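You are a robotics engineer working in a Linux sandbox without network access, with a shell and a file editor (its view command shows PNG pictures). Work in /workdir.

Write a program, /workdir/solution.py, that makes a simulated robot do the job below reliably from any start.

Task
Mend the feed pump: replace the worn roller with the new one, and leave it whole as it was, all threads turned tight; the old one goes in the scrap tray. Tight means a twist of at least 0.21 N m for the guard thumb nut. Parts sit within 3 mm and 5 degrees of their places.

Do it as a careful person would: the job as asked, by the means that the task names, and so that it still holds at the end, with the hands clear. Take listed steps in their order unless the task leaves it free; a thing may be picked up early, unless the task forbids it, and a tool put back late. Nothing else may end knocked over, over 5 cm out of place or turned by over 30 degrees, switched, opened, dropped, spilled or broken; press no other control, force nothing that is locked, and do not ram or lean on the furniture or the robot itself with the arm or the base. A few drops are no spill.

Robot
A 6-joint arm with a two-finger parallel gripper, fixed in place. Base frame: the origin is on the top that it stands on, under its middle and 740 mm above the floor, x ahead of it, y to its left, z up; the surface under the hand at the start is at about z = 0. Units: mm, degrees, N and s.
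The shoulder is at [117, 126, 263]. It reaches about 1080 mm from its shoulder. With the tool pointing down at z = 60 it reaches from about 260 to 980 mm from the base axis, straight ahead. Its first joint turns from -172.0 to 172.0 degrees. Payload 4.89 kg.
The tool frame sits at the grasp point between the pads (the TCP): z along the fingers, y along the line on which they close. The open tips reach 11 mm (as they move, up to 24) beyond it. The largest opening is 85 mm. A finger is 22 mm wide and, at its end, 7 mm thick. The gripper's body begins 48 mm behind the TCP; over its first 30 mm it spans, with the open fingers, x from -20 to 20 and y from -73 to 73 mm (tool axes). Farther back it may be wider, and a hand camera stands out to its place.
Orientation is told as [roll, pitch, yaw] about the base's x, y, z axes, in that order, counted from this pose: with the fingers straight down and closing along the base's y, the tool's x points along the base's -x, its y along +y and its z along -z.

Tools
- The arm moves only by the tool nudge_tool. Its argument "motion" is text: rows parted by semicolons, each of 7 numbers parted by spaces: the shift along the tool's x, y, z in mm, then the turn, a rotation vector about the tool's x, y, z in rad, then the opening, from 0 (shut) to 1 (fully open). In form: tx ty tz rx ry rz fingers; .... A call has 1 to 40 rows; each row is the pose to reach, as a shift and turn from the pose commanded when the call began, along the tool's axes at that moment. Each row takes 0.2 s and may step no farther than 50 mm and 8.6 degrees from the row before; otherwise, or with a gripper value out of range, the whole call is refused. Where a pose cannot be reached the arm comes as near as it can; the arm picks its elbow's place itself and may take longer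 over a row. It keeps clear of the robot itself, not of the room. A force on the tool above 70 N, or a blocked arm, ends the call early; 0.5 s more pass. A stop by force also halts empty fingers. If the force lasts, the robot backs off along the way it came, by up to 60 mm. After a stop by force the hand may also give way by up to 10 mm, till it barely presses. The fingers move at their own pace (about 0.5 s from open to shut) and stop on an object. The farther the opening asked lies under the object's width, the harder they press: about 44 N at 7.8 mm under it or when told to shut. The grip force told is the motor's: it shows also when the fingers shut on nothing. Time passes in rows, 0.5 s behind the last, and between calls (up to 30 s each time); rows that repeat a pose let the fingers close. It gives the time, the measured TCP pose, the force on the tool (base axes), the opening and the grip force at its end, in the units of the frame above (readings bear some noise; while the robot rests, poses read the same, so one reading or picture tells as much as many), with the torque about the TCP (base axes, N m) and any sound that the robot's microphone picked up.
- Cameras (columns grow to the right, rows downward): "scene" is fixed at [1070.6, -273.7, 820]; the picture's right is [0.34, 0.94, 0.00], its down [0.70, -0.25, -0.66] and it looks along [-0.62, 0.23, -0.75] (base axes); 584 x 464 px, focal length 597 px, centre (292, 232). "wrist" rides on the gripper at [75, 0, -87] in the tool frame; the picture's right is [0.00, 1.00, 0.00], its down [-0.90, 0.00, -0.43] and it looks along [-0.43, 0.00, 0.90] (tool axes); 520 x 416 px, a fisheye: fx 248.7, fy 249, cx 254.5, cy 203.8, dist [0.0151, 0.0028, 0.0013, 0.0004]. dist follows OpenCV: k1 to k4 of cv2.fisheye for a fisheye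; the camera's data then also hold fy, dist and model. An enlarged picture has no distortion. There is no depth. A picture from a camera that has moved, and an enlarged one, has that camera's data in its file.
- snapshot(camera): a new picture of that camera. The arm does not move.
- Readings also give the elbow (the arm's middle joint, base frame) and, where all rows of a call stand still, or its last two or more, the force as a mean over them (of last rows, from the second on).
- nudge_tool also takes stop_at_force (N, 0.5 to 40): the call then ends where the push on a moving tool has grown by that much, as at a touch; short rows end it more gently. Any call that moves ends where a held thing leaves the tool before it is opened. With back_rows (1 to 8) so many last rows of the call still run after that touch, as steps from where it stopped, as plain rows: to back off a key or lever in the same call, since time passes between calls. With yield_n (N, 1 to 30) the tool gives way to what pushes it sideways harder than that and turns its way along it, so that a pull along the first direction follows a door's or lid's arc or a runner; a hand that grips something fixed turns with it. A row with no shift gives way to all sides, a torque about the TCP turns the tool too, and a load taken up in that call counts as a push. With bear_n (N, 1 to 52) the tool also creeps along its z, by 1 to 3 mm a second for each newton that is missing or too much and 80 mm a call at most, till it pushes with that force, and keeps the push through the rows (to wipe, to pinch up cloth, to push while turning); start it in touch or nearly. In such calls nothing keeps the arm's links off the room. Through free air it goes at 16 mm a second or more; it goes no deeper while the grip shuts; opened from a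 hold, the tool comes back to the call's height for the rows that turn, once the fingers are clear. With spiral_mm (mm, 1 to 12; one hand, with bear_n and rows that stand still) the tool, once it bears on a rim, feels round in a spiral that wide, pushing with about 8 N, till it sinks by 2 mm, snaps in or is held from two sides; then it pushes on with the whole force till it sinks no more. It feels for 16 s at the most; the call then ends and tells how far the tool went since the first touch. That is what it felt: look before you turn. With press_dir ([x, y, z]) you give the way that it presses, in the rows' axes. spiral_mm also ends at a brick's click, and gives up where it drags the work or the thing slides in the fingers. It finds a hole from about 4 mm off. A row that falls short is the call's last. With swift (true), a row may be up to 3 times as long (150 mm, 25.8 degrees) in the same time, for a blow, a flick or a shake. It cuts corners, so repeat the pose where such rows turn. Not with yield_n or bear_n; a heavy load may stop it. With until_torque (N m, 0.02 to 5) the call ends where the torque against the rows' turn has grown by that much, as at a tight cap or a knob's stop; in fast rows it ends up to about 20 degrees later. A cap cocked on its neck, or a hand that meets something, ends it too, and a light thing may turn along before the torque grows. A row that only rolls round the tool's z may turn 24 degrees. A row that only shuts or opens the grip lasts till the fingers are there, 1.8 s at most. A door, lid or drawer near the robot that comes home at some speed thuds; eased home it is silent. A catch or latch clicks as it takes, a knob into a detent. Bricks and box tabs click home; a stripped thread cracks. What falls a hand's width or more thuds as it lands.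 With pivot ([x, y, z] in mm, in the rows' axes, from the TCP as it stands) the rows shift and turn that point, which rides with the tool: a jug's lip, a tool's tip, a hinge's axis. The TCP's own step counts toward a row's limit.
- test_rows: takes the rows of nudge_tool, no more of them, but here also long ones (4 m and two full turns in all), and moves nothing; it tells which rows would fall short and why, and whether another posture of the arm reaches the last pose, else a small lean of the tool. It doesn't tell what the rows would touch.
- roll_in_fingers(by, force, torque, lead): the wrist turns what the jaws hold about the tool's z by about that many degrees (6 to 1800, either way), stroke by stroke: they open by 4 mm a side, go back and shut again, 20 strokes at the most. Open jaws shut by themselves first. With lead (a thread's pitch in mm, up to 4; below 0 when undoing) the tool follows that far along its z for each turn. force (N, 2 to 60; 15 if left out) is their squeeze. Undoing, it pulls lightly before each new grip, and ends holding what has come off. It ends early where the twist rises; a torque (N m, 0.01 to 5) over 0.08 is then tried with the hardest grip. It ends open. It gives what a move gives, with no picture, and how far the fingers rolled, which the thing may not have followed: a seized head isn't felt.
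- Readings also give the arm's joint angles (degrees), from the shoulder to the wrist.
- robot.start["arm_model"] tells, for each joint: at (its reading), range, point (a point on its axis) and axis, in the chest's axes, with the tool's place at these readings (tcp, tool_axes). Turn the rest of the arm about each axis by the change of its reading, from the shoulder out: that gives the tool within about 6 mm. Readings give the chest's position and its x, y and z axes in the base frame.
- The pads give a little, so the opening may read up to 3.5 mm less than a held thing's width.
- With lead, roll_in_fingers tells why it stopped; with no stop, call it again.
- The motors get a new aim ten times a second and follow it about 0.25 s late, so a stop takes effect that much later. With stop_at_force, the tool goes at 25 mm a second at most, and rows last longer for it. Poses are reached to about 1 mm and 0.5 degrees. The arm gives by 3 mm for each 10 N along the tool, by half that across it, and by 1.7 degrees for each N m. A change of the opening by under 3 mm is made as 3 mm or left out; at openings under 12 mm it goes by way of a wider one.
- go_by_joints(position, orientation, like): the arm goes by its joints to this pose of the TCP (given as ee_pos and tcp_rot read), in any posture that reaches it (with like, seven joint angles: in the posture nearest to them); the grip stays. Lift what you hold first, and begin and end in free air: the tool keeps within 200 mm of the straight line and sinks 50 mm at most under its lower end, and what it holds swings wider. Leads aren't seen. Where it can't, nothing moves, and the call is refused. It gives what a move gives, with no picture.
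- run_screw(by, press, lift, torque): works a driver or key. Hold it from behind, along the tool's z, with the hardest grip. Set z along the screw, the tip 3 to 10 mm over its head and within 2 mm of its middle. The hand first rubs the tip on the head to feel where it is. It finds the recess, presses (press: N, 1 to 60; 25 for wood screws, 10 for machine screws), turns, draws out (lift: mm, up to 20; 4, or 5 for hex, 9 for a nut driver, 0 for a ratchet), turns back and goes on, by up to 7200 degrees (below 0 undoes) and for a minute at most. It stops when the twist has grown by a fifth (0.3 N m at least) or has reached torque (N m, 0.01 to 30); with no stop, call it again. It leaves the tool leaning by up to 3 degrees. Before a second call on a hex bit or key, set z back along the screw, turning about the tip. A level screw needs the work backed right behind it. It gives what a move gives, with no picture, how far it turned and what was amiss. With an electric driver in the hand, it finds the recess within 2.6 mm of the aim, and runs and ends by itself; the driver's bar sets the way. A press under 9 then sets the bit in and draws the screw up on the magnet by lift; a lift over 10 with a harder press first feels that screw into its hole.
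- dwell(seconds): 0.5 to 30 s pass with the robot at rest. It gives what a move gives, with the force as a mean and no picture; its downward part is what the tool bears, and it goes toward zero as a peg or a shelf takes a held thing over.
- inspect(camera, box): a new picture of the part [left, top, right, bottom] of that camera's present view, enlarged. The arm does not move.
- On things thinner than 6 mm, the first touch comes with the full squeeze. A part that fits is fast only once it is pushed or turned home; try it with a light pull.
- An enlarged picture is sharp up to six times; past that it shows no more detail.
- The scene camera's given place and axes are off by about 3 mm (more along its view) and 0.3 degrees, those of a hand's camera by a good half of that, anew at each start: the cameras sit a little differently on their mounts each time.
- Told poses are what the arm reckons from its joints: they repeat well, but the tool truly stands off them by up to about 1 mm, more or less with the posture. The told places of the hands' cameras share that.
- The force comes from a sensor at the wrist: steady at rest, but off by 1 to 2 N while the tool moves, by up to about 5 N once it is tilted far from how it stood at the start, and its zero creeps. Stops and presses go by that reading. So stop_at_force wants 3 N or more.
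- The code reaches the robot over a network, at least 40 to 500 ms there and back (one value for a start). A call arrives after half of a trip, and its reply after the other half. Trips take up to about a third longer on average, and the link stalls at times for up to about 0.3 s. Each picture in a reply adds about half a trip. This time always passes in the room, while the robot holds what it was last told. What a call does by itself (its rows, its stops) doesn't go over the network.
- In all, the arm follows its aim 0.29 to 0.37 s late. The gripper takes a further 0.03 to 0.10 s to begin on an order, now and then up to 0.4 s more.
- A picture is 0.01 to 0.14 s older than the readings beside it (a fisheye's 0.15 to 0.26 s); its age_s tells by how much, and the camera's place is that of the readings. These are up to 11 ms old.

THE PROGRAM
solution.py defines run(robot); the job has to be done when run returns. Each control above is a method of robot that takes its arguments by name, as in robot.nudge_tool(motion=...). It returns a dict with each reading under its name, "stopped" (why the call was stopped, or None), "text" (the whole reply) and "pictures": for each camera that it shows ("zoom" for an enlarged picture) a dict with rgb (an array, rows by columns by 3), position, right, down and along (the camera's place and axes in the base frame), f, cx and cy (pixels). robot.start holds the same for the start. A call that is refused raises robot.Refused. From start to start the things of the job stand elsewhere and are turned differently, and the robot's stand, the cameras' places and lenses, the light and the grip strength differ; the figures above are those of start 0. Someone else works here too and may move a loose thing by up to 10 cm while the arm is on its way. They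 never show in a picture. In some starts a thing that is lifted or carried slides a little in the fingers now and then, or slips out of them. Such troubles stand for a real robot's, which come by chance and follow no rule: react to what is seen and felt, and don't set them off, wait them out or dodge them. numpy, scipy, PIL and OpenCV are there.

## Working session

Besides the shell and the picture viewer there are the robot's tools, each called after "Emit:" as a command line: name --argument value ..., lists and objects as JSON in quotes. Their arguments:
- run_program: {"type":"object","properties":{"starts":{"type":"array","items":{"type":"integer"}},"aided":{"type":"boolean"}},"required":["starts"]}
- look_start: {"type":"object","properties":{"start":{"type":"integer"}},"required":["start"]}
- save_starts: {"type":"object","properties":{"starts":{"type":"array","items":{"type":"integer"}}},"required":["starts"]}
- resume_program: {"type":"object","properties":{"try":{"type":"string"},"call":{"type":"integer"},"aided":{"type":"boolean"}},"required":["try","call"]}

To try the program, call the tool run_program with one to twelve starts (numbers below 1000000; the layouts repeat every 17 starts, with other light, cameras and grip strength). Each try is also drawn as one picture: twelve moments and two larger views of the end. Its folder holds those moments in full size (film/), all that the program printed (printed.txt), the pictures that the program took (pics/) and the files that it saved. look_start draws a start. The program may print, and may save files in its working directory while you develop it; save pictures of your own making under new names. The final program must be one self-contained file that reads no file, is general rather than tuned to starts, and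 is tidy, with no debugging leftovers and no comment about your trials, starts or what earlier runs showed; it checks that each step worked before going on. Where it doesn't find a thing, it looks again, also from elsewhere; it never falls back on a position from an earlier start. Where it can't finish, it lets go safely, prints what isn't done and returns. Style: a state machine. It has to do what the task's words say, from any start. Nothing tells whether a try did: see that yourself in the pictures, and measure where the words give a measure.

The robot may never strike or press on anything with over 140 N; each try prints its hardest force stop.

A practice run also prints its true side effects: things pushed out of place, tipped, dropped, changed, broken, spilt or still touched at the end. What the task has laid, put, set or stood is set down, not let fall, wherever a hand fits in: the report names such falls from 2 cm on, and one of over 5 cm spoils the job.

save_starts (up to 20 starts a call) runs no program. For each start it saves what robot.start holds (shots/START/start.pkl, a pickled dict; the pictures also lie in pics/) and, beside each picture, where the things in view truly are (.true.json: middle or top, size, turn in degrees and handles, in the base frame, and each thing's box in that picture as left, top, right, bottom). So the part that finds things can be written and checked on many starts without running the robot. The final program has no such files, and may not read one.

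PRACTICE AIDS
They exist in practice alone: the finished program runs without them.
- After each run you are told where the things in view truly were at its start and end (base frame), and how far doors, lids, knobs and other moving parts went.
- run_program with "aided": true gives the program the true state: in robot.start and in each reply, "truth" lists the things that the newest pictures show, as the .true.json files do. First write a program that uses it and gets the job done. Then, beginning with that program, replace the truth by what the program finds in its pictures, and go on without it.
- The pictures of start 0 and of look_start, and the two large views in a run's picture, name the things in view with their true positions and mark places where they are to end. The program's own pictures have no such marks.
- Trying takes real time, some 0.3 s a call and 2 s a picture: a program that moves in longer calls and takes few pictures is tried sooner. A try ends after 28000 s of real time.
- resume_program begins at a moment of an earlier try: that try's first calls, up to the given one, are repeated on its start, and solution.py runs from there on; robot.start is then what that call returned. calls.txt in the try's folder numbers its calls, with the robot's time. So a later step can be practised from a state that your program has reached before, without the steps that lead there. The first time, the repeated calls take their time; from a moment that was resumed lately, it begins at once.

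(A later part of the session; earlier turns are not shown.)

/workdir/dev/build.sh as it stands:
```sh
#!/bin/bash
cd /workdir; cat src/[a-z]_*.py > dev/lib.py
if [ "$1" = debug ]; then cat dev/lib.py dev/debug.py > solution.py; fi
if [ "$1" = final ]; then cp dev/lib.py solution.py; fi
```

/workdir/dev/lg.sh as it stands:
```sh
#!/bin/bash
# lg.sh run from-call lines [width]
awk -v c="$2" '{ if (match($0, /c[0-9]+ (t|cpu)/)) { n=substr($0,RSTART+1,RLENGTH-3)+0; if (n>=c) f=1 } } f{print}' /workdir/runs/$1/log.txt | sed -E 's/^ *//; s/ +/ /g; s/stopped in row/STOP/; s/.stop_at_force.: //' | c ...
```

Emit:
run_program --starts '[26,27,29,30,31,32,33,20]' --aided true

```text
start 26: the program ran to its end; ended at 589 s after 285 calls; force stops 0; side effects: none; picture: runs/015_start26/film.png
truly, at the start (base frame, mm): feed pump drive middle [484.0, -169.0, 69.0], turned 7.0 degrees; roller middle [481.0, -148.0, 73.0], turned 7.0 degrees; roller middle [467.0, -181.0, 73.0], turned 7.0 degrees; roller middle [270.0, -231.0, 13.0], turned -55.0 degrees; rotor spider middle [483.0, -163.0, 97.0], turned 7.0 degrees; rotor guard middle [484.0, -169.0, 125.0], turned 7.0 degrees; guard thumb nut middle [419.0, -177.0, 128.0], turned 7.0 degrees; guard thumb nut middle [550.0, -160.0, 128.0], turned 7.0 degrees; worn roller middle [503.0, -177.0, 73.0], turned 7.0 degrees; scrap tray inside top [729.0, -180.0, 4.0], turned -39.0 degrees; feed pump leaflet middle [465.0, 113.0, 133.0], turned 17.0 degrees
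truly, at the end (base frame, mm): feed pump drive middle [484.0, -168.0, 69.0], turned 7.0 degrees; roller middle [481.0, -147.0, 73.0], turned 7.0 degrees; roller middle [467.0, -181.0, 73.0], turned 7.0 degrees; roller middle [503.0, -176.0, 73.0], turned -57.0 degrees; rotor spider middle [483.0, -163.0, 97.0], turned 7.0 degrees; rotor guard middle [485.0, -168.0, 124.0], turned 7.0 degrees; guard thumb nut middle [418.0, -176.0, 128.0], turned -123.0 degrees; guard thumb nut middle [549.0, -160.0, 128.0], turned -44.0 degrees; worn roller middle [729.0, -179.0, 17.0], turned 10.0 degrees; scrap tray inside top [729.0, -180.0, 4.0], turned -39.0 degrees; scrap tray middle [729.0, -180.0, 15.0], turned -39.0 degrees; feed pump leaflet middle [468.0, 113.0, 133.0], turned 17.0 degrees
c130 the new roller is not where it was
c247 the thumb nut 1 is tight: 0.49 N m
c281 the thumb nut 2 is tight: 0.54 N m
c285 The pump is mended.

start 27: the program ran to its end; ended at 551 s after 271 calls; force stops 0; side effects: none; picture: runs/015_start27/film.png
truly, at the start (base frame, mm): feed pump drive middle [350.0, -388.0, 69.0], turned -36.0 degrees; roller middle [363.0, -371.0, 73.0], turned -36.0 degrees; roller middle [329.0, -386.0, 73.0], turned -36.0 degrees; roller middle [355.0, -226.0, 13.0], turned -95.0 degrees; rotor spider middle [353.0, -384.0, 97.0], turned -36.0 degrees; rotor guard middle [350.0, -388.0, 125.0], turned -36.0 degrees; guard thumb nut middle [297.0, -350.0, 128.0], turned -36.0 degrees; guard thumb nut middle [404.0, -427.0, 128.0], turned -36.0 degrees; worn roller middle [359.0, -407.0, 73.0], turned -36.0 degrees; scrap tray inside top [510.0, -533.0, 4.0], turned -78.0 degrees; feed pump leaflet middle [447.0, -83.0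, 133.0], turned -43.0 degrees; scrap tray middle [510.0, -533.0, 15.0], turned -78.0 degrees
truly, at the end (base frame, mm): feed pump drive middle [350.0, -388.0, 69.0], turned -36.0 degrees; roller middle [363.0, -371.0, 73.0], turned -36.0 degrees; roller middle [330.0, -386.0, 73.0], turned -36.0 degrees; roller middle [359.0, -407.0, 73.0], turned 137.0 degrees; rotor spider middle [353.0, -384.0, 97.0], turned -36.0 degrees; rotor guard middle [351.0, -388.0, 124.0], turned -36.0 degrees; guard thumb nut middle [297.0, -349.0, 128.0], turned 148.0 degrees; guard thumb nut middle [404.0, -426.0, 128.0], turned -121.0 degrees; worn roller middle [511.0, -534.0, 17.0], turned -40.0 degrees; scrap tray inside top [510.0, -533.0, 4.0], turned -78.0 degrees; scrap tray middle [510.0, -533.0, 15.0], turned -78.0 degrees; feed pump leaflet middle [447.0, -83.0, 133.0], turned -43.0 degrees
c230 the thumb nut 1 is tight: 0.47 N m
c267 the thumb nut 2 is tight: 0.41 N m
c271 The pump is mended.

start 29: the program ran to its end; ended at 557 s after 292 calls; force stops 0; side effects: none; picture: runs/015_start29/film.png
truly, at the start (base frame, mm): feed pump drive middle [605.0, -157.0, 69.0], turned -24.0 degrees; roller middle [613.0, -138.0, 73.0], turned -24.0 degrees; roller middle [584.0, -159.0, 73.0], turned -24.0 degrees; roller middle [455.0, -158.0, 13.0], turned 104.0 degrees; rotor spider middle [607.0, -152.0, 97.0], turned -24.0 degrees; rotor guard middle [605.0, -157.0, 125.0], turned -24.0 degrees; guard thumb nut middle [545.0, -129.0, 128.0], turned -24.0 degrees; guard thumb nut middle [665.0, -184.0, 128.0], turned -24.0 degrees; worn roller middle [617.0, -174.0, 73.0], turned -24.0 degrees; scrap tray inside top [858.0, -171.0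, 4.0], turned -1.0 degrees; feed pump leaflet middle [586.0, 125.0, 133.0], turned 18.0 degrees
truly, at the end (base frame, mm): feed pump drive middle [604.0, -157.0, 69.0], turned -24.0 degrees; roller middle [613.0, -137.0, 73.0], turned -24.0 degrees; roller middle [583.0, -159.0, 73.0], turned -24.0 degrees; roller middle [617.0, -174.0, 73.0], turned 60.0 degrees; rotor spider middle [607.0, -152.0, 97.0], turned -25.0 degrees; rotor guard middle [605.0, -157.0, 124.0], turned -24.0 degrees; guard thumb nut middle [544.0, -129.0, 128.0], turned 95.0 degrees; guard thumb nut middle [664.0, -184.0, 128.0], turned -116.0 degrees; worn roller middle [858.0, -171.0, 17.0], turned -20.0 degrees; scrap tray inside top [858.0, -171.0, 4.0], turned -1.0 degrees; scrap tray middle [858.0, -171.0, 15.0], turned -1.0 degrees; feed pump leaflet middle [586.0, 125.0, 133.0], turned 18.0 degrees
c172 the guard is not where it was
c254 the thumb nut 1 is tight: 0.42 N m
c288 the thumb nut 2 is tight: 0.58 N m
c292 The pump is mended.

start 30: the program ran to its end; ended at 609 s after 281 calls; force stops 0; side effects: none; picture: runs/015_start30/film.png
truly, at the start (base frame, mm): feed pump drive middle [552.0, -83.0, 69.0], turned 11.0 degrees; roller middle [548.0, -63.0, 73.0], turned 11.0 degrees; roller middle [536.0, -97.0, 73.0], turned 11.0 degrees; roller middle [320.0, 70.0, 13.0], turned -166.0 degrees; rotor spider middle [551.0, -78.0, 97.0], turned 11.0 degrees; rotor guard middle [552.0, -83.0, 125.0], turned 11.0 degrees; guard thumb nut middle [487.0, -96.0, 128.0], turned 11.0 degrees; guard thumb nut middle [616.0, -71.0, 128.0], turned 11.0 degrees; worn roller middle [571.0, -90.0, 73.0], turned 11.0 degrees; scrap tray inside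 top [747.0, -180.0, 4.0], turned 3.0 degrees; feed pump leaflet middle [515.0, 255.0, 133.0], turned 7.0 degrees
truly, at the end (base frame, mm): feed pump drive middle [551.0, -83.0, 69.0], turned 10.0 degrees; roller middle [547.0, -62.0, 73.0], turned 10.0 degrees; roller middle [535.0, -96.0, 73.0], turned 10.0 degrees; roller middle [571.0, -90.0, 73.0], turned 41.0 degrees; rotor spider middle [550.0, -78.0, 97.0], turned 10.0 degrees; rotor guard middle [552.0, -83.0, 124.0], turned 11.0 degrees; guard thumb nut middle [486.0, -95.0, 128.0], turned 160.0 degrees; guard thumb nut middle [616.0, -71.0, 128.0], turned -61.0 degrees; worn roller middle [747.0, -181.0, 17.0], turned -7.0 degrees; scrap tray inside top [747.0, -180.0, 4.0], turned 3.0 degrees; scrap tray middle [747.0, -180.0, 15.0], turned 3.0 degrees; feed pump leaflet middle [515.0, 255.0, 133.0], turned 7.0 degrees
c241 the thumb nut 1 is tight: 0.50 N m
c277 the thumb nut 2 is tight: 0.44 N m
c281 The pump is mended.

start 31: the program ran to its end; ended at 503 s after 262 calls; force stops 0; side effects: none; picture: runs/015_start31/film.png
truly, at the start (base frame, mm): feed pump drive middle [437.0, -54.0, 69.0], turned -6.0 degrees; roller middle [439.0, -33.0, 73.0], turned -6.0 degrees; roller middle [418.0, -62.0, 73.0], turned -6.0 degrees; roller middle [470.0, 68.0, 13.0], turned 108.0 degrees; rotor spider middle [438.0, -49.0, 97.0], turned -6.0 degrees; rotor guard middle [437.0, -54.0, 125.0], turned -6.0 degrees; guard thumb nut middle [371.0, -47.0, 128.0], turned -6.0 degrees; guard thumb nut middle [503.0, -60.0, 128.0], turned -6.0 degrees; worn roller middle [454.0, -66.0, 73.0], turned -6.0 degrees; scrap tray inside top [676.0, -106.0, 4.0], turned -37.0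 degrees; feed pump leaflet middle [539.0, 251.0, 133.0], turned -5.0 degrees; scrap tray middle [676.0, -106.0, 15.0], turned -37.0 degrees
truly, at the end (base frame, mm): feed pump drive middle [437.0, -53.0, 69.0], turned -6.0 degrees; roller middle [439.0, -33.0, 73.0], turned -6.0 degrees; roller middle [418.0, -62.0, 73.0], turned -6.0 degrees; roller middle [454.0, -66.0, 73.0], turned -5.0 degrees; rotor spider middle [437.0, -48.0, 97.0], turned -6.0 degrees; rotor guard middle [438.0, -54.0, 124.0], turned -6.0 degrees; guard thumb nut middle [371.0, -47.0, 128.0], turned 89.0 degrees; guard thumb nut middle [502.0, -60.0, 128.0], turned 89.0 degrees; worn roller middle [677.0, -106.0, 17.0], turned 6.0 degrees; scrap tray inside top [676.0, -106.0, 4.0], turned -37.0 degrees; scrap tray middle [676.0, -106.0, 15.0], turned -37.0 degrees; feed pump leaflet middle [539.0, 251.0, 133.0], turned -5.0 degrees
c219 the thumb nut 1 is tight: 0.48 N m
c258 the thumb nut 2 is tight: 0.45 N m
c262 The pump is mended.

start 32: the program ran to its end; ended at 524 s after 261 calls; force stops 0; side effects: none; picture: runs/015_start32/film.png
truly, at the start (base frame, mm): feed pump drive middle [544.0, -217.0, 69.0], turned -14.0 degrees; roller middle [549.0, -196.0, 73.0], turned -14.0 degrees; roller middle [524.0, -222.0, 73.0], turned -14.0 degrees; roller middle [336.0, -363.0, 13.0], turned -148.0 degrees; rotor spider middle [545.0, -212.0, 97.0], turned -14.0 degrees; rotor guard middle [544.0, -217.0, 125.0], turned -14.0 degrees; guard thumb nut middle [480.0, -200.0, 128.0], turned -14.0 degrees; guard thumb nut middle [608.0, -233.0, 128.0], turned -14.0 degrees; worn roller middle [559.0, -231.0, 73.0], turned -14.0 degrees; scrap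 tray inside top [792.0, -256.0, 4.0], turned 4.0 degrees
truly, at the end (base frame, mm): feed pump drive middle [544.0, -216.0, 69.0], turned -14.0 degrees; roller middle [549.0, -196.0, 73.0], turned -14.0 degrees; roller middle [524.0, -222.0, 73.0], turned -14.0 degrees; roller middle [559.0, -231.0, 73.0], turned -111.0 degrees; rotor spider middle [545.0, -211.0, 97.0], turned -14.0 degrees; rotor guard middle [544.0, -216.0, 124.0], turned -14.0 degrees; guard thumb nut middle [480.0, -200.0, 128.0], turned 77.0 degrees; guard thumb nut middle [608.0, -233.0, 128.0], turned -61.0 degrees; worn roller middle [792.0, -256.0, 17.0], turned -17.0 degrees; scrap tray inside top [792.0, -256.0, 4.0], turned 4.0 degrees; scrap tray middle [792.0, -256.0, 15.0], turned 4.0 degrees; feed pump leaflet middle [570.0, 114.0, 133.0], turned -4.0 degrees
c216 the thumb nut 1 is tight: 0.53 N m
c257 the thumb nut 2 is tight: 0.52 N m
c261 The pump is mended.

start 33: the program ran to its end; ended at 577 s after 273 calls; force stops 0; side effects: none; picture: runs/015_start33/film.png
truly, at the start (base frame, mm): feed pump drive middle [442.0, 1.0, 69.0], turned -14.0 degrees; roller middle [447.0, 22.0, 73.0], turned -14.0 degrees; roller middle [422.0, -5.0, 73.0], turned -14.0 degrees; roller middle [267.0, -139.0, 13.0], turned 140.0 degrees; rotor spider middle [443.0, 6.0, 97.0], turned -14.0 degrees; rotor guard middle [442.0, 1.0, 125.0], turned -14.0 degrees; guard thumb nut middle [378.0, 17.0, 128.0], turned -14.0 degrees; guard thumb nut middle [506.0, -14.0, 128.0], turned -14.0 degrees; worn roller middle [457.0, -13.0, 73.0], turned -14.0 degrees; scrap tray inside top [731.0, -31.0, 4.0], turned 21.0 degrees; feed pump leaflet middle [601.0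, 258.0, 133.0], turned 11.0 degrees; scrap tray middle [731.0, -31.0, 15.0], turned 21.0 degrees
truly, at the end (base frame, mm): feed pump drive middle [442.0, 2.0, 69.0], turned -14.0 degrees; roller middle [447.0, 22.0, 73.0], turned -14.0 degrees; roller middle [422.0, -4.0, 73.0], turned -14.0 degrees; roller middle [457.0, -13.0, 73.0], turned 125.0 degrees; rotor spider middle [443.0, 7.0, 97.0], turned -14.0 degrees; rotor guard middle [442.0, 1.0, 124.0], turned -14.0 degrees; guard thumb nut middle [378.0, 17.0, 128.0], turned 105.0 degrees; guard thumb nut middle [506.0, -14.0, 128.0], turned 97.0 degrees; worn roller middle [731.0, -32.0, 17.0], turned -10.0 degrees; scrap tray inside top [731.0, -31.0, 4.0], turned 21.0 degrees; feed pump leaflet middle [601.0, 258.0, 133.0], turned 11.0 degrees; scrap tray middle [731.0, -31.0, 15.0], turned 21.0 degrees
c234 the thumb nut 1 is tight: 0.40 N m
c269 the thumb nut 2 is tight: 0.48 N m
c273 The pump is mended.

start 20: the program ran to its end; ended at 482 s after 281 calls; force stops 0; side effects: none; picture: runs/015_start20/film.png
truly, at the start (base frame, mm): feed pump drive middle [410.0, -203.0, 69.0], turned -4.0 degrees; roller middle [411.0, -182.0, 73.0], turned -4.0 degrees; roller middle [391.0, -212.0, 73.0], turned -4.0 degrees; roller middle [548.0, -118.0, 13.0], turned 121.0 degrees; rotor spider middle [410.0, -197.0, 97.0], turned -4.0 degrees; rotor guard middle [410.0, -203.0, 125.0], turned -4.0 degrees; guard thumb nut middle [344.0, -198.0, 128.0], turned -4.0 degrees; guard thumb nut middle [476.0, -207.0, 128.0], turned -4.0 degrees; worn roller middle [427.0, -214.0, 73.0], turned -4.0 degrees
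truly, at the end (base frame, mm): 
c212 the thumb nut 1 is tight: 0.48 N m
c226 the thumb nut 2 has left the fingers
c259 the thumb nut 2 is not where it was
c268 the thumb nut 2 is not where it was
c277 the thumb nut 2 is not where it was
c281 NOT DONE: the thumb nut 2 is not fitted
```

```bash
cd /workdir; mkdir -p keep; dev/build.sh; cp dev/lib.py keep/v015.py; dev/lg.sh 015_start20 223 62 170; echo ---26 leaflet; grep -n "leaflet" runs/015_start26/log.txt | cut -c1-60; grep -o "p leaflet\[[^]]*\]" runs/015_start26/log.txt
```

```text
c223 t412 n4 {6} p[594.1, -174.2, 27.4] r[0.2, 0.0, -113.5] F[1.3, -0.3, 0.7] Tz 0.02 w43.5 j6 82 
c224 t413 n1 p[594.1, -174.2, 27.4] r[0.2, 0.0, -113.5] F[1.1, -0.2, 0.7] Tz 0.02 w29.6 j6 82 
STATE slip_on thumb nut 2 c224 cpu 21
c225 t417 n20 p[488.2, -204.0, 192.3] r[-0.2, -0.1, 116.6] F[1.3, -1.0, -0.1] Tz 0.02 w0.0 j6 -158 heard: thud | STOP 19: the held thing left the tool; the commanded pose
c226 t418 n1 p[488.1, -203.8, 192.4] r[0.0, -0.1, 116.6] F[1.4, 0.0, -0.3] Tz 0.01 w0.0 j6 -158 
>> the thumb nut 2 has left the fingers
STATE retrieve thumb nut 2 c226 cpu 21
c227 t420 n2 p[488.2, -203.8, 192.4] r[0.0, -0.1, 116.6] F[1.2, -0.1, -0.3] Tz 0.01 w85.1 j6 -158 
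STATE find_again thumb nut 2 c227 cpu 21
c228 t423 n14 p[463.0, -160.7, 380.1] r[-0.3, -0.1, -22.6] F[0.8, -0.6, -0.2] Tz 0.00 w85.1 j6 -17 
c230 t425 n6 p[321.2, -318.3, 380.5] r[-0.3, -0.1, -22.6] F[1.7, -0.6, 0.5] Tz 0.01 w85.1 j6 -47 
fit#175 nut pic232 match 0.06 seen 1.00 p [ 122.4 -159.7 0.1] yaw -0.0 tilt 0.0 moved [-0.7 -0. 0.1] 
c233 t428 n8 p[633.7, -296.5, 379.6] r[0.0, 0.1, -22.6] F[0.0, 0.1, 0.1] Tz 0.00 w85.1 j6 -17 
fit#176 nut pic235 match 0.86 seen 1.00 p [ 522.6 -198.7 0.2] yaw -0.0 tilt 0.0 moved [-0.2 0. 0.2] 
STATE fetch thumb nut 2 c235 cpu 21
c237 t432 n13 p[522.1, -198.7, 191.6] r[0.0, -0.1, 179.9] F[0.5, -1.0, -0.2] Tz 0.01 w43.1 j6 141 
fit#177 nut pic239 match 0.66 seen 1.00 p [ 523.3 -198.9 0. ] yaw -0.0 tilt 0.0 moved [ 0.7 -0.2 0. ] 
c240 t435 n7 p[537.2, -198.7, 57.2] r[-0.2, -12.0, 179.9] F[0.5, 0.6, 0.1] Tz 0.04 w43.1 j6 146 
fit#178 nut pic241 match 0.57 seen 1.00 p [ 525.3 -199.2 0. ] yaw -0.0 tilt 0.0 moved [ 0. -0. 0.] 
c242 t436 n2 p[538.8, -199.4, 57.1] r[-0.2, -12.0, 179.9] F[0.7, 0.3, -0.3] Tz 0.02 w43.1 j6 146 
c243 t438 n6 {6} p[532.9, -199.0, 27.5] r[-0.2, -12.0, 179.9] F[1.0, -0.5, 0.6] Tz 0.00 w43.1 j6 146 
c244 t439 n1 p[532.9, -199.1, 27.6] r[-0.2, -12.0, 179.9] F[0.9, -0.6, 1.0] Tz 0.01 w27.9 j6 146 
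STATE park thumb nut 2 c244 cpu 22
truth thumb nut[521, -199, 8]/-24/180
c246 t442 n8 p[565.1, -136.0, 191.8] r[-0.3, -12.1, -165.1] F[0.7, 0.4, 0.3] Tz 0.02 w27.9 j6 140 
truth thumb nut[554, -139, 172]/-9/180
c248 t444 n4 p[565.3, -135.9, 67.7] r[-0.2, -12.1, -165.1] F[1.8, -0.2, 0.0] Tz 0.01 w27.9 j6 140 
truth thumb nut[554, -139, 48]/-9/180
fit#179 nut pic249 match 0.83 seen 0.67 p [ 554.4 -138.5 35.7] yaw 15.0 tilt 0.1 moved [-4.1 -0.9 -4.4] 
fit#180 nut pic249 match 0.81 seen 0.67 p [ 554.1 -138.6 35.4] yaw 15.0 tilt 0.1 moved [-0.8 -0. -0.8] 
fit#181 nut pic249 match 0.13 seen 0.68 p [ 556.6 -138.1 32.2] yaw 15.0 tilt 0.1 moved [ 0.1 0. -0.1] 
fit#182 nut pic249 match 0.39 seen 0.62 p [ 563.3 -136.3 45.8] yaw 15.0 tilt 0.1 moved [1.6 0.4 1.8] 
fit#183 nut pic249 match 0.74 seen 0.66 p [ 556.7 -138. 37.3] yaw 15.0 tilt 2.8 moved [-1.7 -0.4 -2.8] 
fit#184 nut pic249 match 0.49 seen 0.64 p [ 559. -137.4 44.5] yaw 15.0 tilt 11.2 moved [2.5 0.7 3.7] 
fit#185 nut pic249 match 0.67 seen 0.66 p [ 558.3 -137.6 38.5] yaw 15.0 tilt 4.5 moved [-2.1 -0.5 -1.2] 
fit#186 nut pic249 match 0.50 seen 0.64 p [ 559.1 -137.4 45.1] yaw 15.0 tilt 13.1 moved [3.8 1. 3.6] 
fit#187 nut pic249 match 0.48 seen 0.67 p [ 560.4 -137.1 38.1] yaw 15.0 tilt 13.2 moved [-1.7 -0.5 -1.3] 
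fit#188 nut pic249 match 0.81 seen 0.67 p [ 554.3 -138.5 35.5] yaw 15.0 tilt 0.1 moved [-0.7 0. -0.7] 
fit#189 nut pic249 match 0.83 seen 0.67 p [ 553.8 -138.7 35.2] yaw 15.0 tilt 0.6 moved [ 0.7 0.4 -1.7] 
fit#190 nut pic249 match 0.51 seen 0.69 p [ 558.5 -137.6 36.9] yaw 15.0 tilt 9.6 moved [1.6 0.4 1.1] 
fit#191 nut pic249 match 0.42 seen 0.67 p [ 553.7 -138.8 37.6] yaw 15.0 tilt 8.6 moved [ 1.9 0.5 -0.1] 
fit#192 nut pic249 match 0.49 seen 0.67 p [ 559. -137.5 36.7] yaw 15.0 tilt 13.5 moved [0.4 0.1 1.1] 
c250 t445 n2 p[565.0, -135.8, 43.9] r[-0.2, -12.1, -165.1] F[0.9, 0.2, 0.5] Tz 0.02 w27.9 j6 140 
c251 t447 n7 {4} p[565.6, -136.2, 27.6] r[-0.2, -12.1, -165.1] F[1.5, 0.1, 1.6] Tz 0.02 w27.9 j6 140 STOP 7: FORCE; LINE
c252 t449 n1 p[565.5, -136.2, 27.6] r[-0.3, -12.1, -165.1] F[1.1, 0.1, 1.7] Tz 0.02 w40.9 j6 140 
c253 t450 n2 p[565.6, -136.0, 57.7] r[-0.2, -12.1, -165.1] F[1.5, 0.3, -0.3] Tz -0.01 w40.9 j6 140 
STATE fetch thumb nut 2 c253 cpu 23
c255 t453 n9 p[555.2, -138.8, 192.0] r[0.1, -0.3, 179.8] F[1.6, -0.5, -0.6] Tz 0.02 w43.5 j6 150 
fit#193 nut pic257 match 0.71 seen 1.00 p [ 555.9 -139.2 0. ] yaw 15.0 tilt 0.0 moved [ 0.2 -0.4 0. ] 
c258 t455 n7 p[555.9, -139.3, 45.5] r[0.1, -0.4, 179.9] F[1.3, -0.4, 0.6] Tz -0.01 w43.5 j6 150 
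fit#194 nut pic259 match 0.50 seen 1.00 p [ 558.3 -138.9 0. ] yaw 15.0 tilt 0.0 moved [-0.2 0. 0. ] 
>> the thumb nut 2 is not where it was
STATE find_again thumb nut 2 c259 cpu 23
c260 t459 n18 p[524.3, -100.7, 380.1] r[0.1, 0.2, -14.0] F[1.6, -0.3, -0.4] Tz 0.01 w84.7 j6 -15 
fit#195 nut pic262 match 0.81 seen 1.00 p [ 552.7 -138.6 -0.6] yaw -0.0 tilt 0.0 moved [-0. 0.2 -0.6] 
STATE fetch thumb nut 2 c262 cpu 23
c264 t463 n12 p[553.2, -138.4, 191.7] r[0.1, 0.0, -165.1] F[0.6, -0.2, -0.2] Tz 0.01 w42.8 j6 134 
fit#196 nut pic266 match 0.75 seen 1.00 p [ 555.9 -138.7 0. ] yaw -0.0 tilt 0.0 moved [ 0.2 -0.1 0. ] 
c267 t466 n7 p[555.6, -138.6, 45.7] r[0.1, 0.0, -165.0] F[2.2, -0.5, 0.3] Tz 0.00 w42.8 j6 134 
fit#197 nut pic268 match 0.48 seen 1.00 p [ 557.8 -138. 0. ] yaw -0.0 tilt 0.0 moved [-0.4 0.1 0. ] 
>> the thumb nut 2 is not where it was
STATE find_again thumb nut 2 c268 cpu 24
---26 leaflet
3:      truth or spider[483, -163, 97]/7/0 p leaflet[465, 11
19:      truth p leaflet[469, 112, 133]/18/0
229:      truth p leaflet[468, 113, 133]/17/0
p leaflet[465, 113, 133]
p leaflet[469, 112, 133]
p leaflet[468, 113, 133]
```

View /workdir/runs/015_start20/film.png

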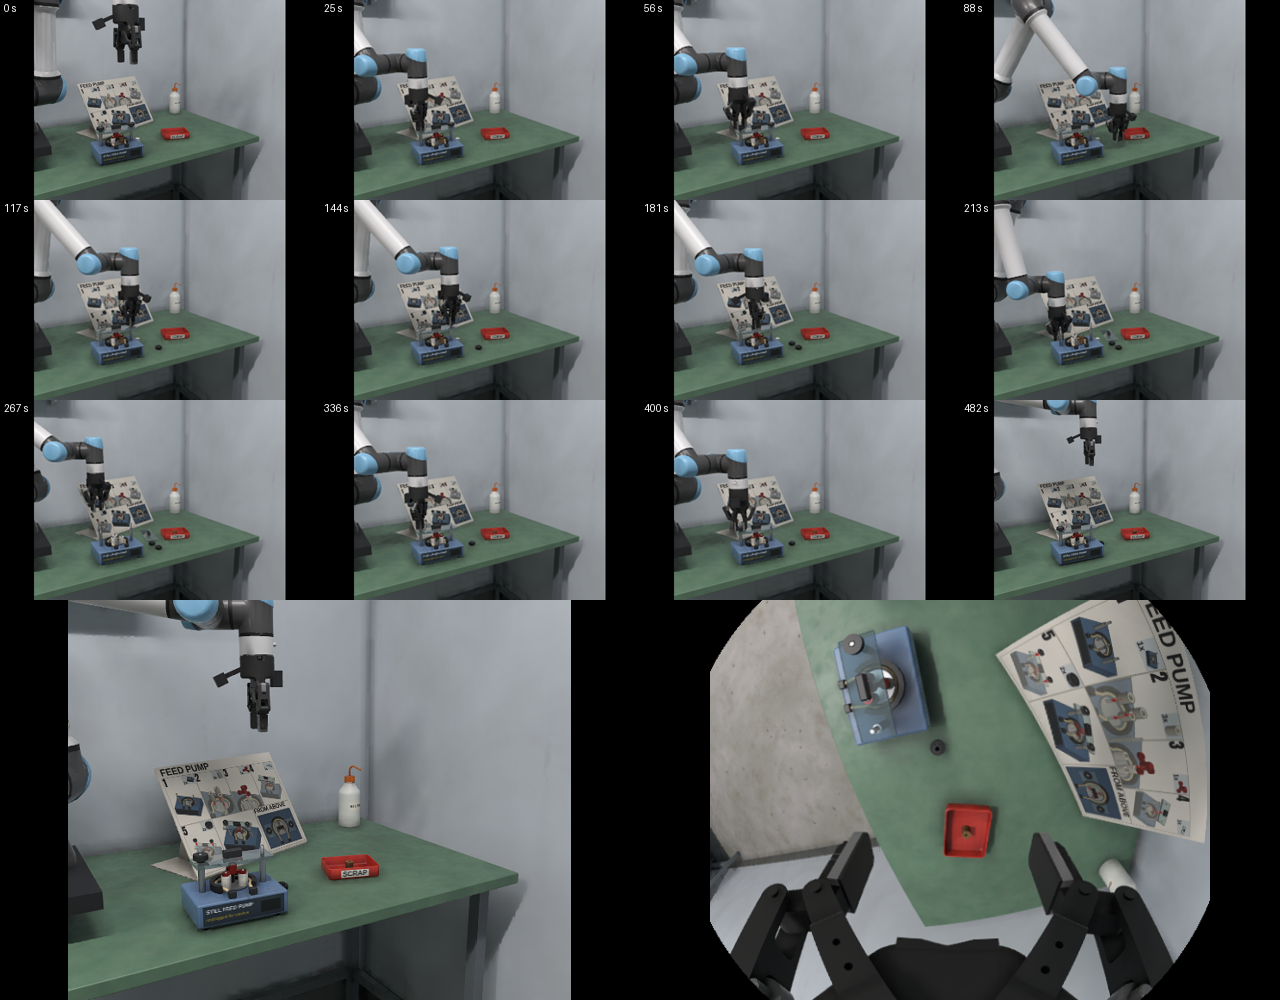

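```bash
cd /workdir; ls; wc -l src/*; cat src/a_head.py src/b_shapes.py
```

```text
dev
keep
pics
runs
shots
solution.py
src
start0
   87 src/a_head.py
  122 src/b_shapes.py
  269 src/c_view.py
  218 src/d_things.py
  218 src/e_arm.py
  297 src/f_worker.py
  364 src/g_job.py
 1575 total
"""Mend the feed pump: swap the worn roller for the new one and close the pump again.

Parts are found by fitting their outlines to the pictures. Lengths are in mm and
angles in degrees; a pose is a 4 x 4 matrix in the base frame.
"""
import math
from collections import Counter

import cv2
import numpy as np
from scipy import ndimage
from scipy.spatial import ConvexHull
from scipy.spatial.transform import Rotation


class Trouble(Exception):
    """A step did not work out."""


# ---------------------------------------------------------------- poses

DOWN = np.diag([-1.0, 1.0, -1.0])
UP = np.array([0.0, 0.0, 1.0])


def turn(axis, degrees):
    return Rotation.from_euler(axis, degrees, degrees=True).as_matrix()


def pose(position=(0, 0, 0), rotation=np.eye(3)):
    m = np.eye(4)
    m[:3, :3] = rotation
    m[:3, 3] = position
    return m


def flat(x, y, z=0.0, yaw=0.0):
    """The pose of an upright thing."""
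    return pose((x, y, z), turn("z", yaw))


def pointing_down(position, yaw, lean=0.0):
    """The pose of the tool with its fingers down; a positive lean raises its camera."""
    return pose(position, turn("z", yaw) @ DOWN @ turn("y", lean))


def shifted(m, shift):
    return pose(m[:3, 3] + shift, m[:3, :3])


def at_height(m, z):
    return shifted(m, (z - m[2, 3]) * UP)


def apply(m, points):
    """Points of a thing at a pose, or at each of several poses."""
    points = np.asarray(points, float)
    if m.ndim == 3:
        return points @ m[:, :3, :3].transpose(0, 2, 1) + m[:, None, :3, 3]
    return points @ m[:3, :3].T + m[:3, 3]


def yaw_of(m):
    return math.degrees(math.atan2(-m[0, 1], m[1, 1]))


def tilt_of(m):
    return math.degrees(math.acos(np.clip(m[2, 2], -1, 1)))


def bearing(vector):
    return math.degrees(math.atan2(vector[1], vector[0]))


def wrap(degrees, period=360.0):
    return (degrees + period / 2) % period - period / 2


def apart(a, b):
    """The distance between two poses as seen from above."""
    return float(np.linalg.norm(a[:2, 3] - b[:2, 3]))


def tool_pose(reading):
    return pose(reading["ee_pos"], turn("xyz", reading["tcp_rot"]) @ DOWN)


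# ---------------------------------------------------------------- shapes

# How brightness, greenness and blueness change on leaving a solid's outline (0: either way).
DARK, BLUE, WARM, WHITE, ANY = (1, 1, 1), (0, 1, -1), (0, 1, 1), (0, 1, 0), (0, 0, 0)


class Solid:
    """A convex piece of a thing. Pieces of one group have no edge between them."""

    def __init__(self, points, group, shade=None, opaque=True):
        hull = ConvexHull(points)
        self.points = np.asarray(points, float)[hull.vertices]
        self.planes = np.unique(hull.equations.round(5), axis=0)
        self.group, self.shade, self.opaque = group, shade, opaque

    def blocks(self, eye, points):
        """Tell which lines of sight, from the eye to these points, pass through the solid."""
        start = self.planes[:, :3] @ eye + self.planes[:, 3]
        rate = (points - eye) @ self.planes[:, :3].T
        crossing = -start / np.where(np.abs(rate) < 1e-9, 1e-9, rate)
        enter = np.where(rate < 0, crossing, 0).max(axis=1)
        leave = np.where(rate >= 0, crossing, 1).min(axis=1)
        return enter < np.minimum(leave, 0.997)


def cylinder(radius, bottom, top, at=(0, 0), chamfer=0.0):
    angles = np.linspace(0, 2 * np.pi, 36, endpoint=False)
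    rings = [(radius, bottom), (radius, top - chamfer), (radius - chamfer, top)]
    return np.array([(at[0] + r * np.cos(a), at[1] + r * np.sin(a), z) for r, z in rings for a in angles])


def block(length, width, bottom, top, at=(0, 0), rounding=0.0):
    half = np.array([length, width, top - bottom]) / 2
    ball = [np.array([math.cos(a) * math.cos(b), math.sin(a) * math.cos(b), math.sin(b)])
            for a in np.linspace(0, np.pi / 2, 4) for b in np.linspace(0, np.pi / 2, 4)]
    corner = half - rounding + rounding * np.array(ball)
    signs = [(x, y, z) for x in (-1, 1) for y in (-1, 1) for z in (-1, 1)]
    return np.vstack([corner * s for s in signs]) + (at[0], at[1], (top + bottom) / 2)


def mark(radius, z, at=(0, 0)):
    """A circle on a flat face, such as the mouth of a bore."""
    return Solid(cylinder(radius, z - 0.02, z + 0.02, at), "mark %g" % z, ANY, opaque=False)


def polar(radius, degrees):
    return radius * math.cos(math.radians(degrees)), radius * math.sin(math.radians(degrees))


def placed(solids, m, seen=True):
    """The same solids at a pose; unless seen, they only hide what lies behind them."""
    return [Solid(apply(m, s.points), s.group, s.shade if seen else None, s.opaque) for s in solids]


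PIN_ANGLES = (90, 210, 330)
PINS = [polar(21, a) for a in PIN_ANGLES]
STUDS = [(-66.0, 0.0), (66.0, 0.0)]
DECK_Z, ROLLER_Z, SPIDER_Z, PIN_TOP, GUARD_Z, NUT_Z, STUD_TOP = 56.0, 60.0, 86.0, 94.0, 112.0, 120.0, 137.0

DRIVE = (
    [Solid(block(190, 140, 3, DECK_Z, rounding=5), "body", BLUE)]
    + [Solid(block(16, 14, DECK_Z, 71.3, (x, -59), 2), "clamp", DARK) for x in (-22, 22)]
    + [Solid([(*polar(r, a + b), z) for r in (38.5, 49) for b in (0, 20) for z in (DECK_Z, 72)], "track", DARK)
       for a in range(-40, 220, 20)]
    + [Solid(cylinder(39.5, DECK_Z, 70), "track", opaque=False)]
    + [Solid(cylinder(7, DECK_Z, GUARD_Z, s), "post", ANY) for s in STUDS]
    + [Solid(cylinder(4, GUARD_Z, STUD_TOP, s, 1), "post", ANY) for s in STUDS]
    + [Solid(cylinder(3, ROLLER_Z, PIN_TOP, p, 1), "pin") for p in PINS]
)
NUT = [Solid(cylinder(15, 4.8, 16), "nut", DARK), Solid(cylinder(9, 0, 4.8), "nut", DARK),
       mark(4.7, 16), mark(4.7, 0)]
GUARD = [Solid(block(39.8, 13.8, 8, 24.9, rounding=2.8), "handle", DARK),
         Solid(block(164, 58, 0, 8), "plate", ANY, opaque=False)]
SPIDER = (
    [Solid(cylinder(9, 0, 21.6, chamfer=1.2), "spider", WARM)]
    + [Solid(cylinder(7.75, 0, 7.1, p), "spider", WARM) for p in PINS]
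    + [Solid(block(12, 7.8, 0, 7, (9, 0)) @ turn("z", a).T, "spider", WARM) for a in PIN_ANGLES]
    + [mark(4.3, z, p) for p in PINS for z in (0, 7.1)]
)
NEW_ROLLER = [Solid(cylinder(10, 0, 26), "roller", WHITE), mark(4.3, 26), mark(4.3, 0)]
WORN_ROLLER = [Solid(cylinder(10, 0, 26), "worn", WARM), mark(4.3, 26), mark(4.3, 0)]
TRAY = [Solid([(x + math.copysign(55, x), y + math.copysign(40, y), z)
               for radius, z in ((6, 0), (10, 3.8), (10, 28.5), (8.5, 30.2))
               for x, y in (polar(radius, a) for a in range(5, 360, 10))], "tray", WARM)]

FULL_OPENING = 85.0


def tip_reach(opening):
    """How far the finger tips stand beyond the TCP."""
    return math.sqrt(56.8 ** 2 - (opening / 2 - 5.4) ** 2) - 32.3


def hand_pieces(opening):
    """The corners of the hand's convex pieces, in the tool frame."""
    inner, tip = opening / 2, tip_reach(opening)
    pieces = [block(44, 80, -100, -46)]
    for side in (-1, 1):
        pad = block(22, 7.5, tip - 38, tip, (0, inner + 3.75))
        back = np.vstack([block(15, 8, tip - 38, tip - 1, (0, inner + 4)),
                          block(15, 16, tip - 38, tip - 16, (0, inner + 8))])
        knuckle = np.vstack([block(38, 22, tip - 52, tip - 36, (0, inner + 12)),
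                             block(38, 26, -85, -70, (0, 17))])
        link = np.vstack([block(30, 26, tip - 50, tip - 34, (0, inner + 20)),
                          block(30, 30, -75, -45, (0, inner / 2 + 44))])
        pieces += [p * (1, side, 1) for p in (pad, back, knuckle, link)]
    return pieces


def hand_rim(opening):
    """Points around the underside of the hand and its camera, in the tool frame."""
    inner, tip = opening / 2, tip_reach(opening)
    points = [(x, side * y, z) for side in (-1, 1) for half, y, z in (
        (11, inner, tip), (11, inner + 8, tip), (11, inner + 8, tip - 18), (8, inner + 16, tip - 16),
        (19, inner + 8, tip - 36), (19, inner + 19, tip - 36), (19, inner + 30, tip - 36),
        (20, max(inner + 32, 60), -40), (20, 73, -55)) for x in (-half, 0, half)]
    points += [(x, y, -46) for x in (-22, 22) for y in (-30, -10, 10, 30)]
    points += [(x, y, -74) for x in (55, 85, 112) for y in (-25, 0, 25)]
    points += [(*polar(radius, a), z) for radius, z in ((45, -75), (55, -120)) for a in range(0, 360, 30)]
    return np.array(points, float)
```

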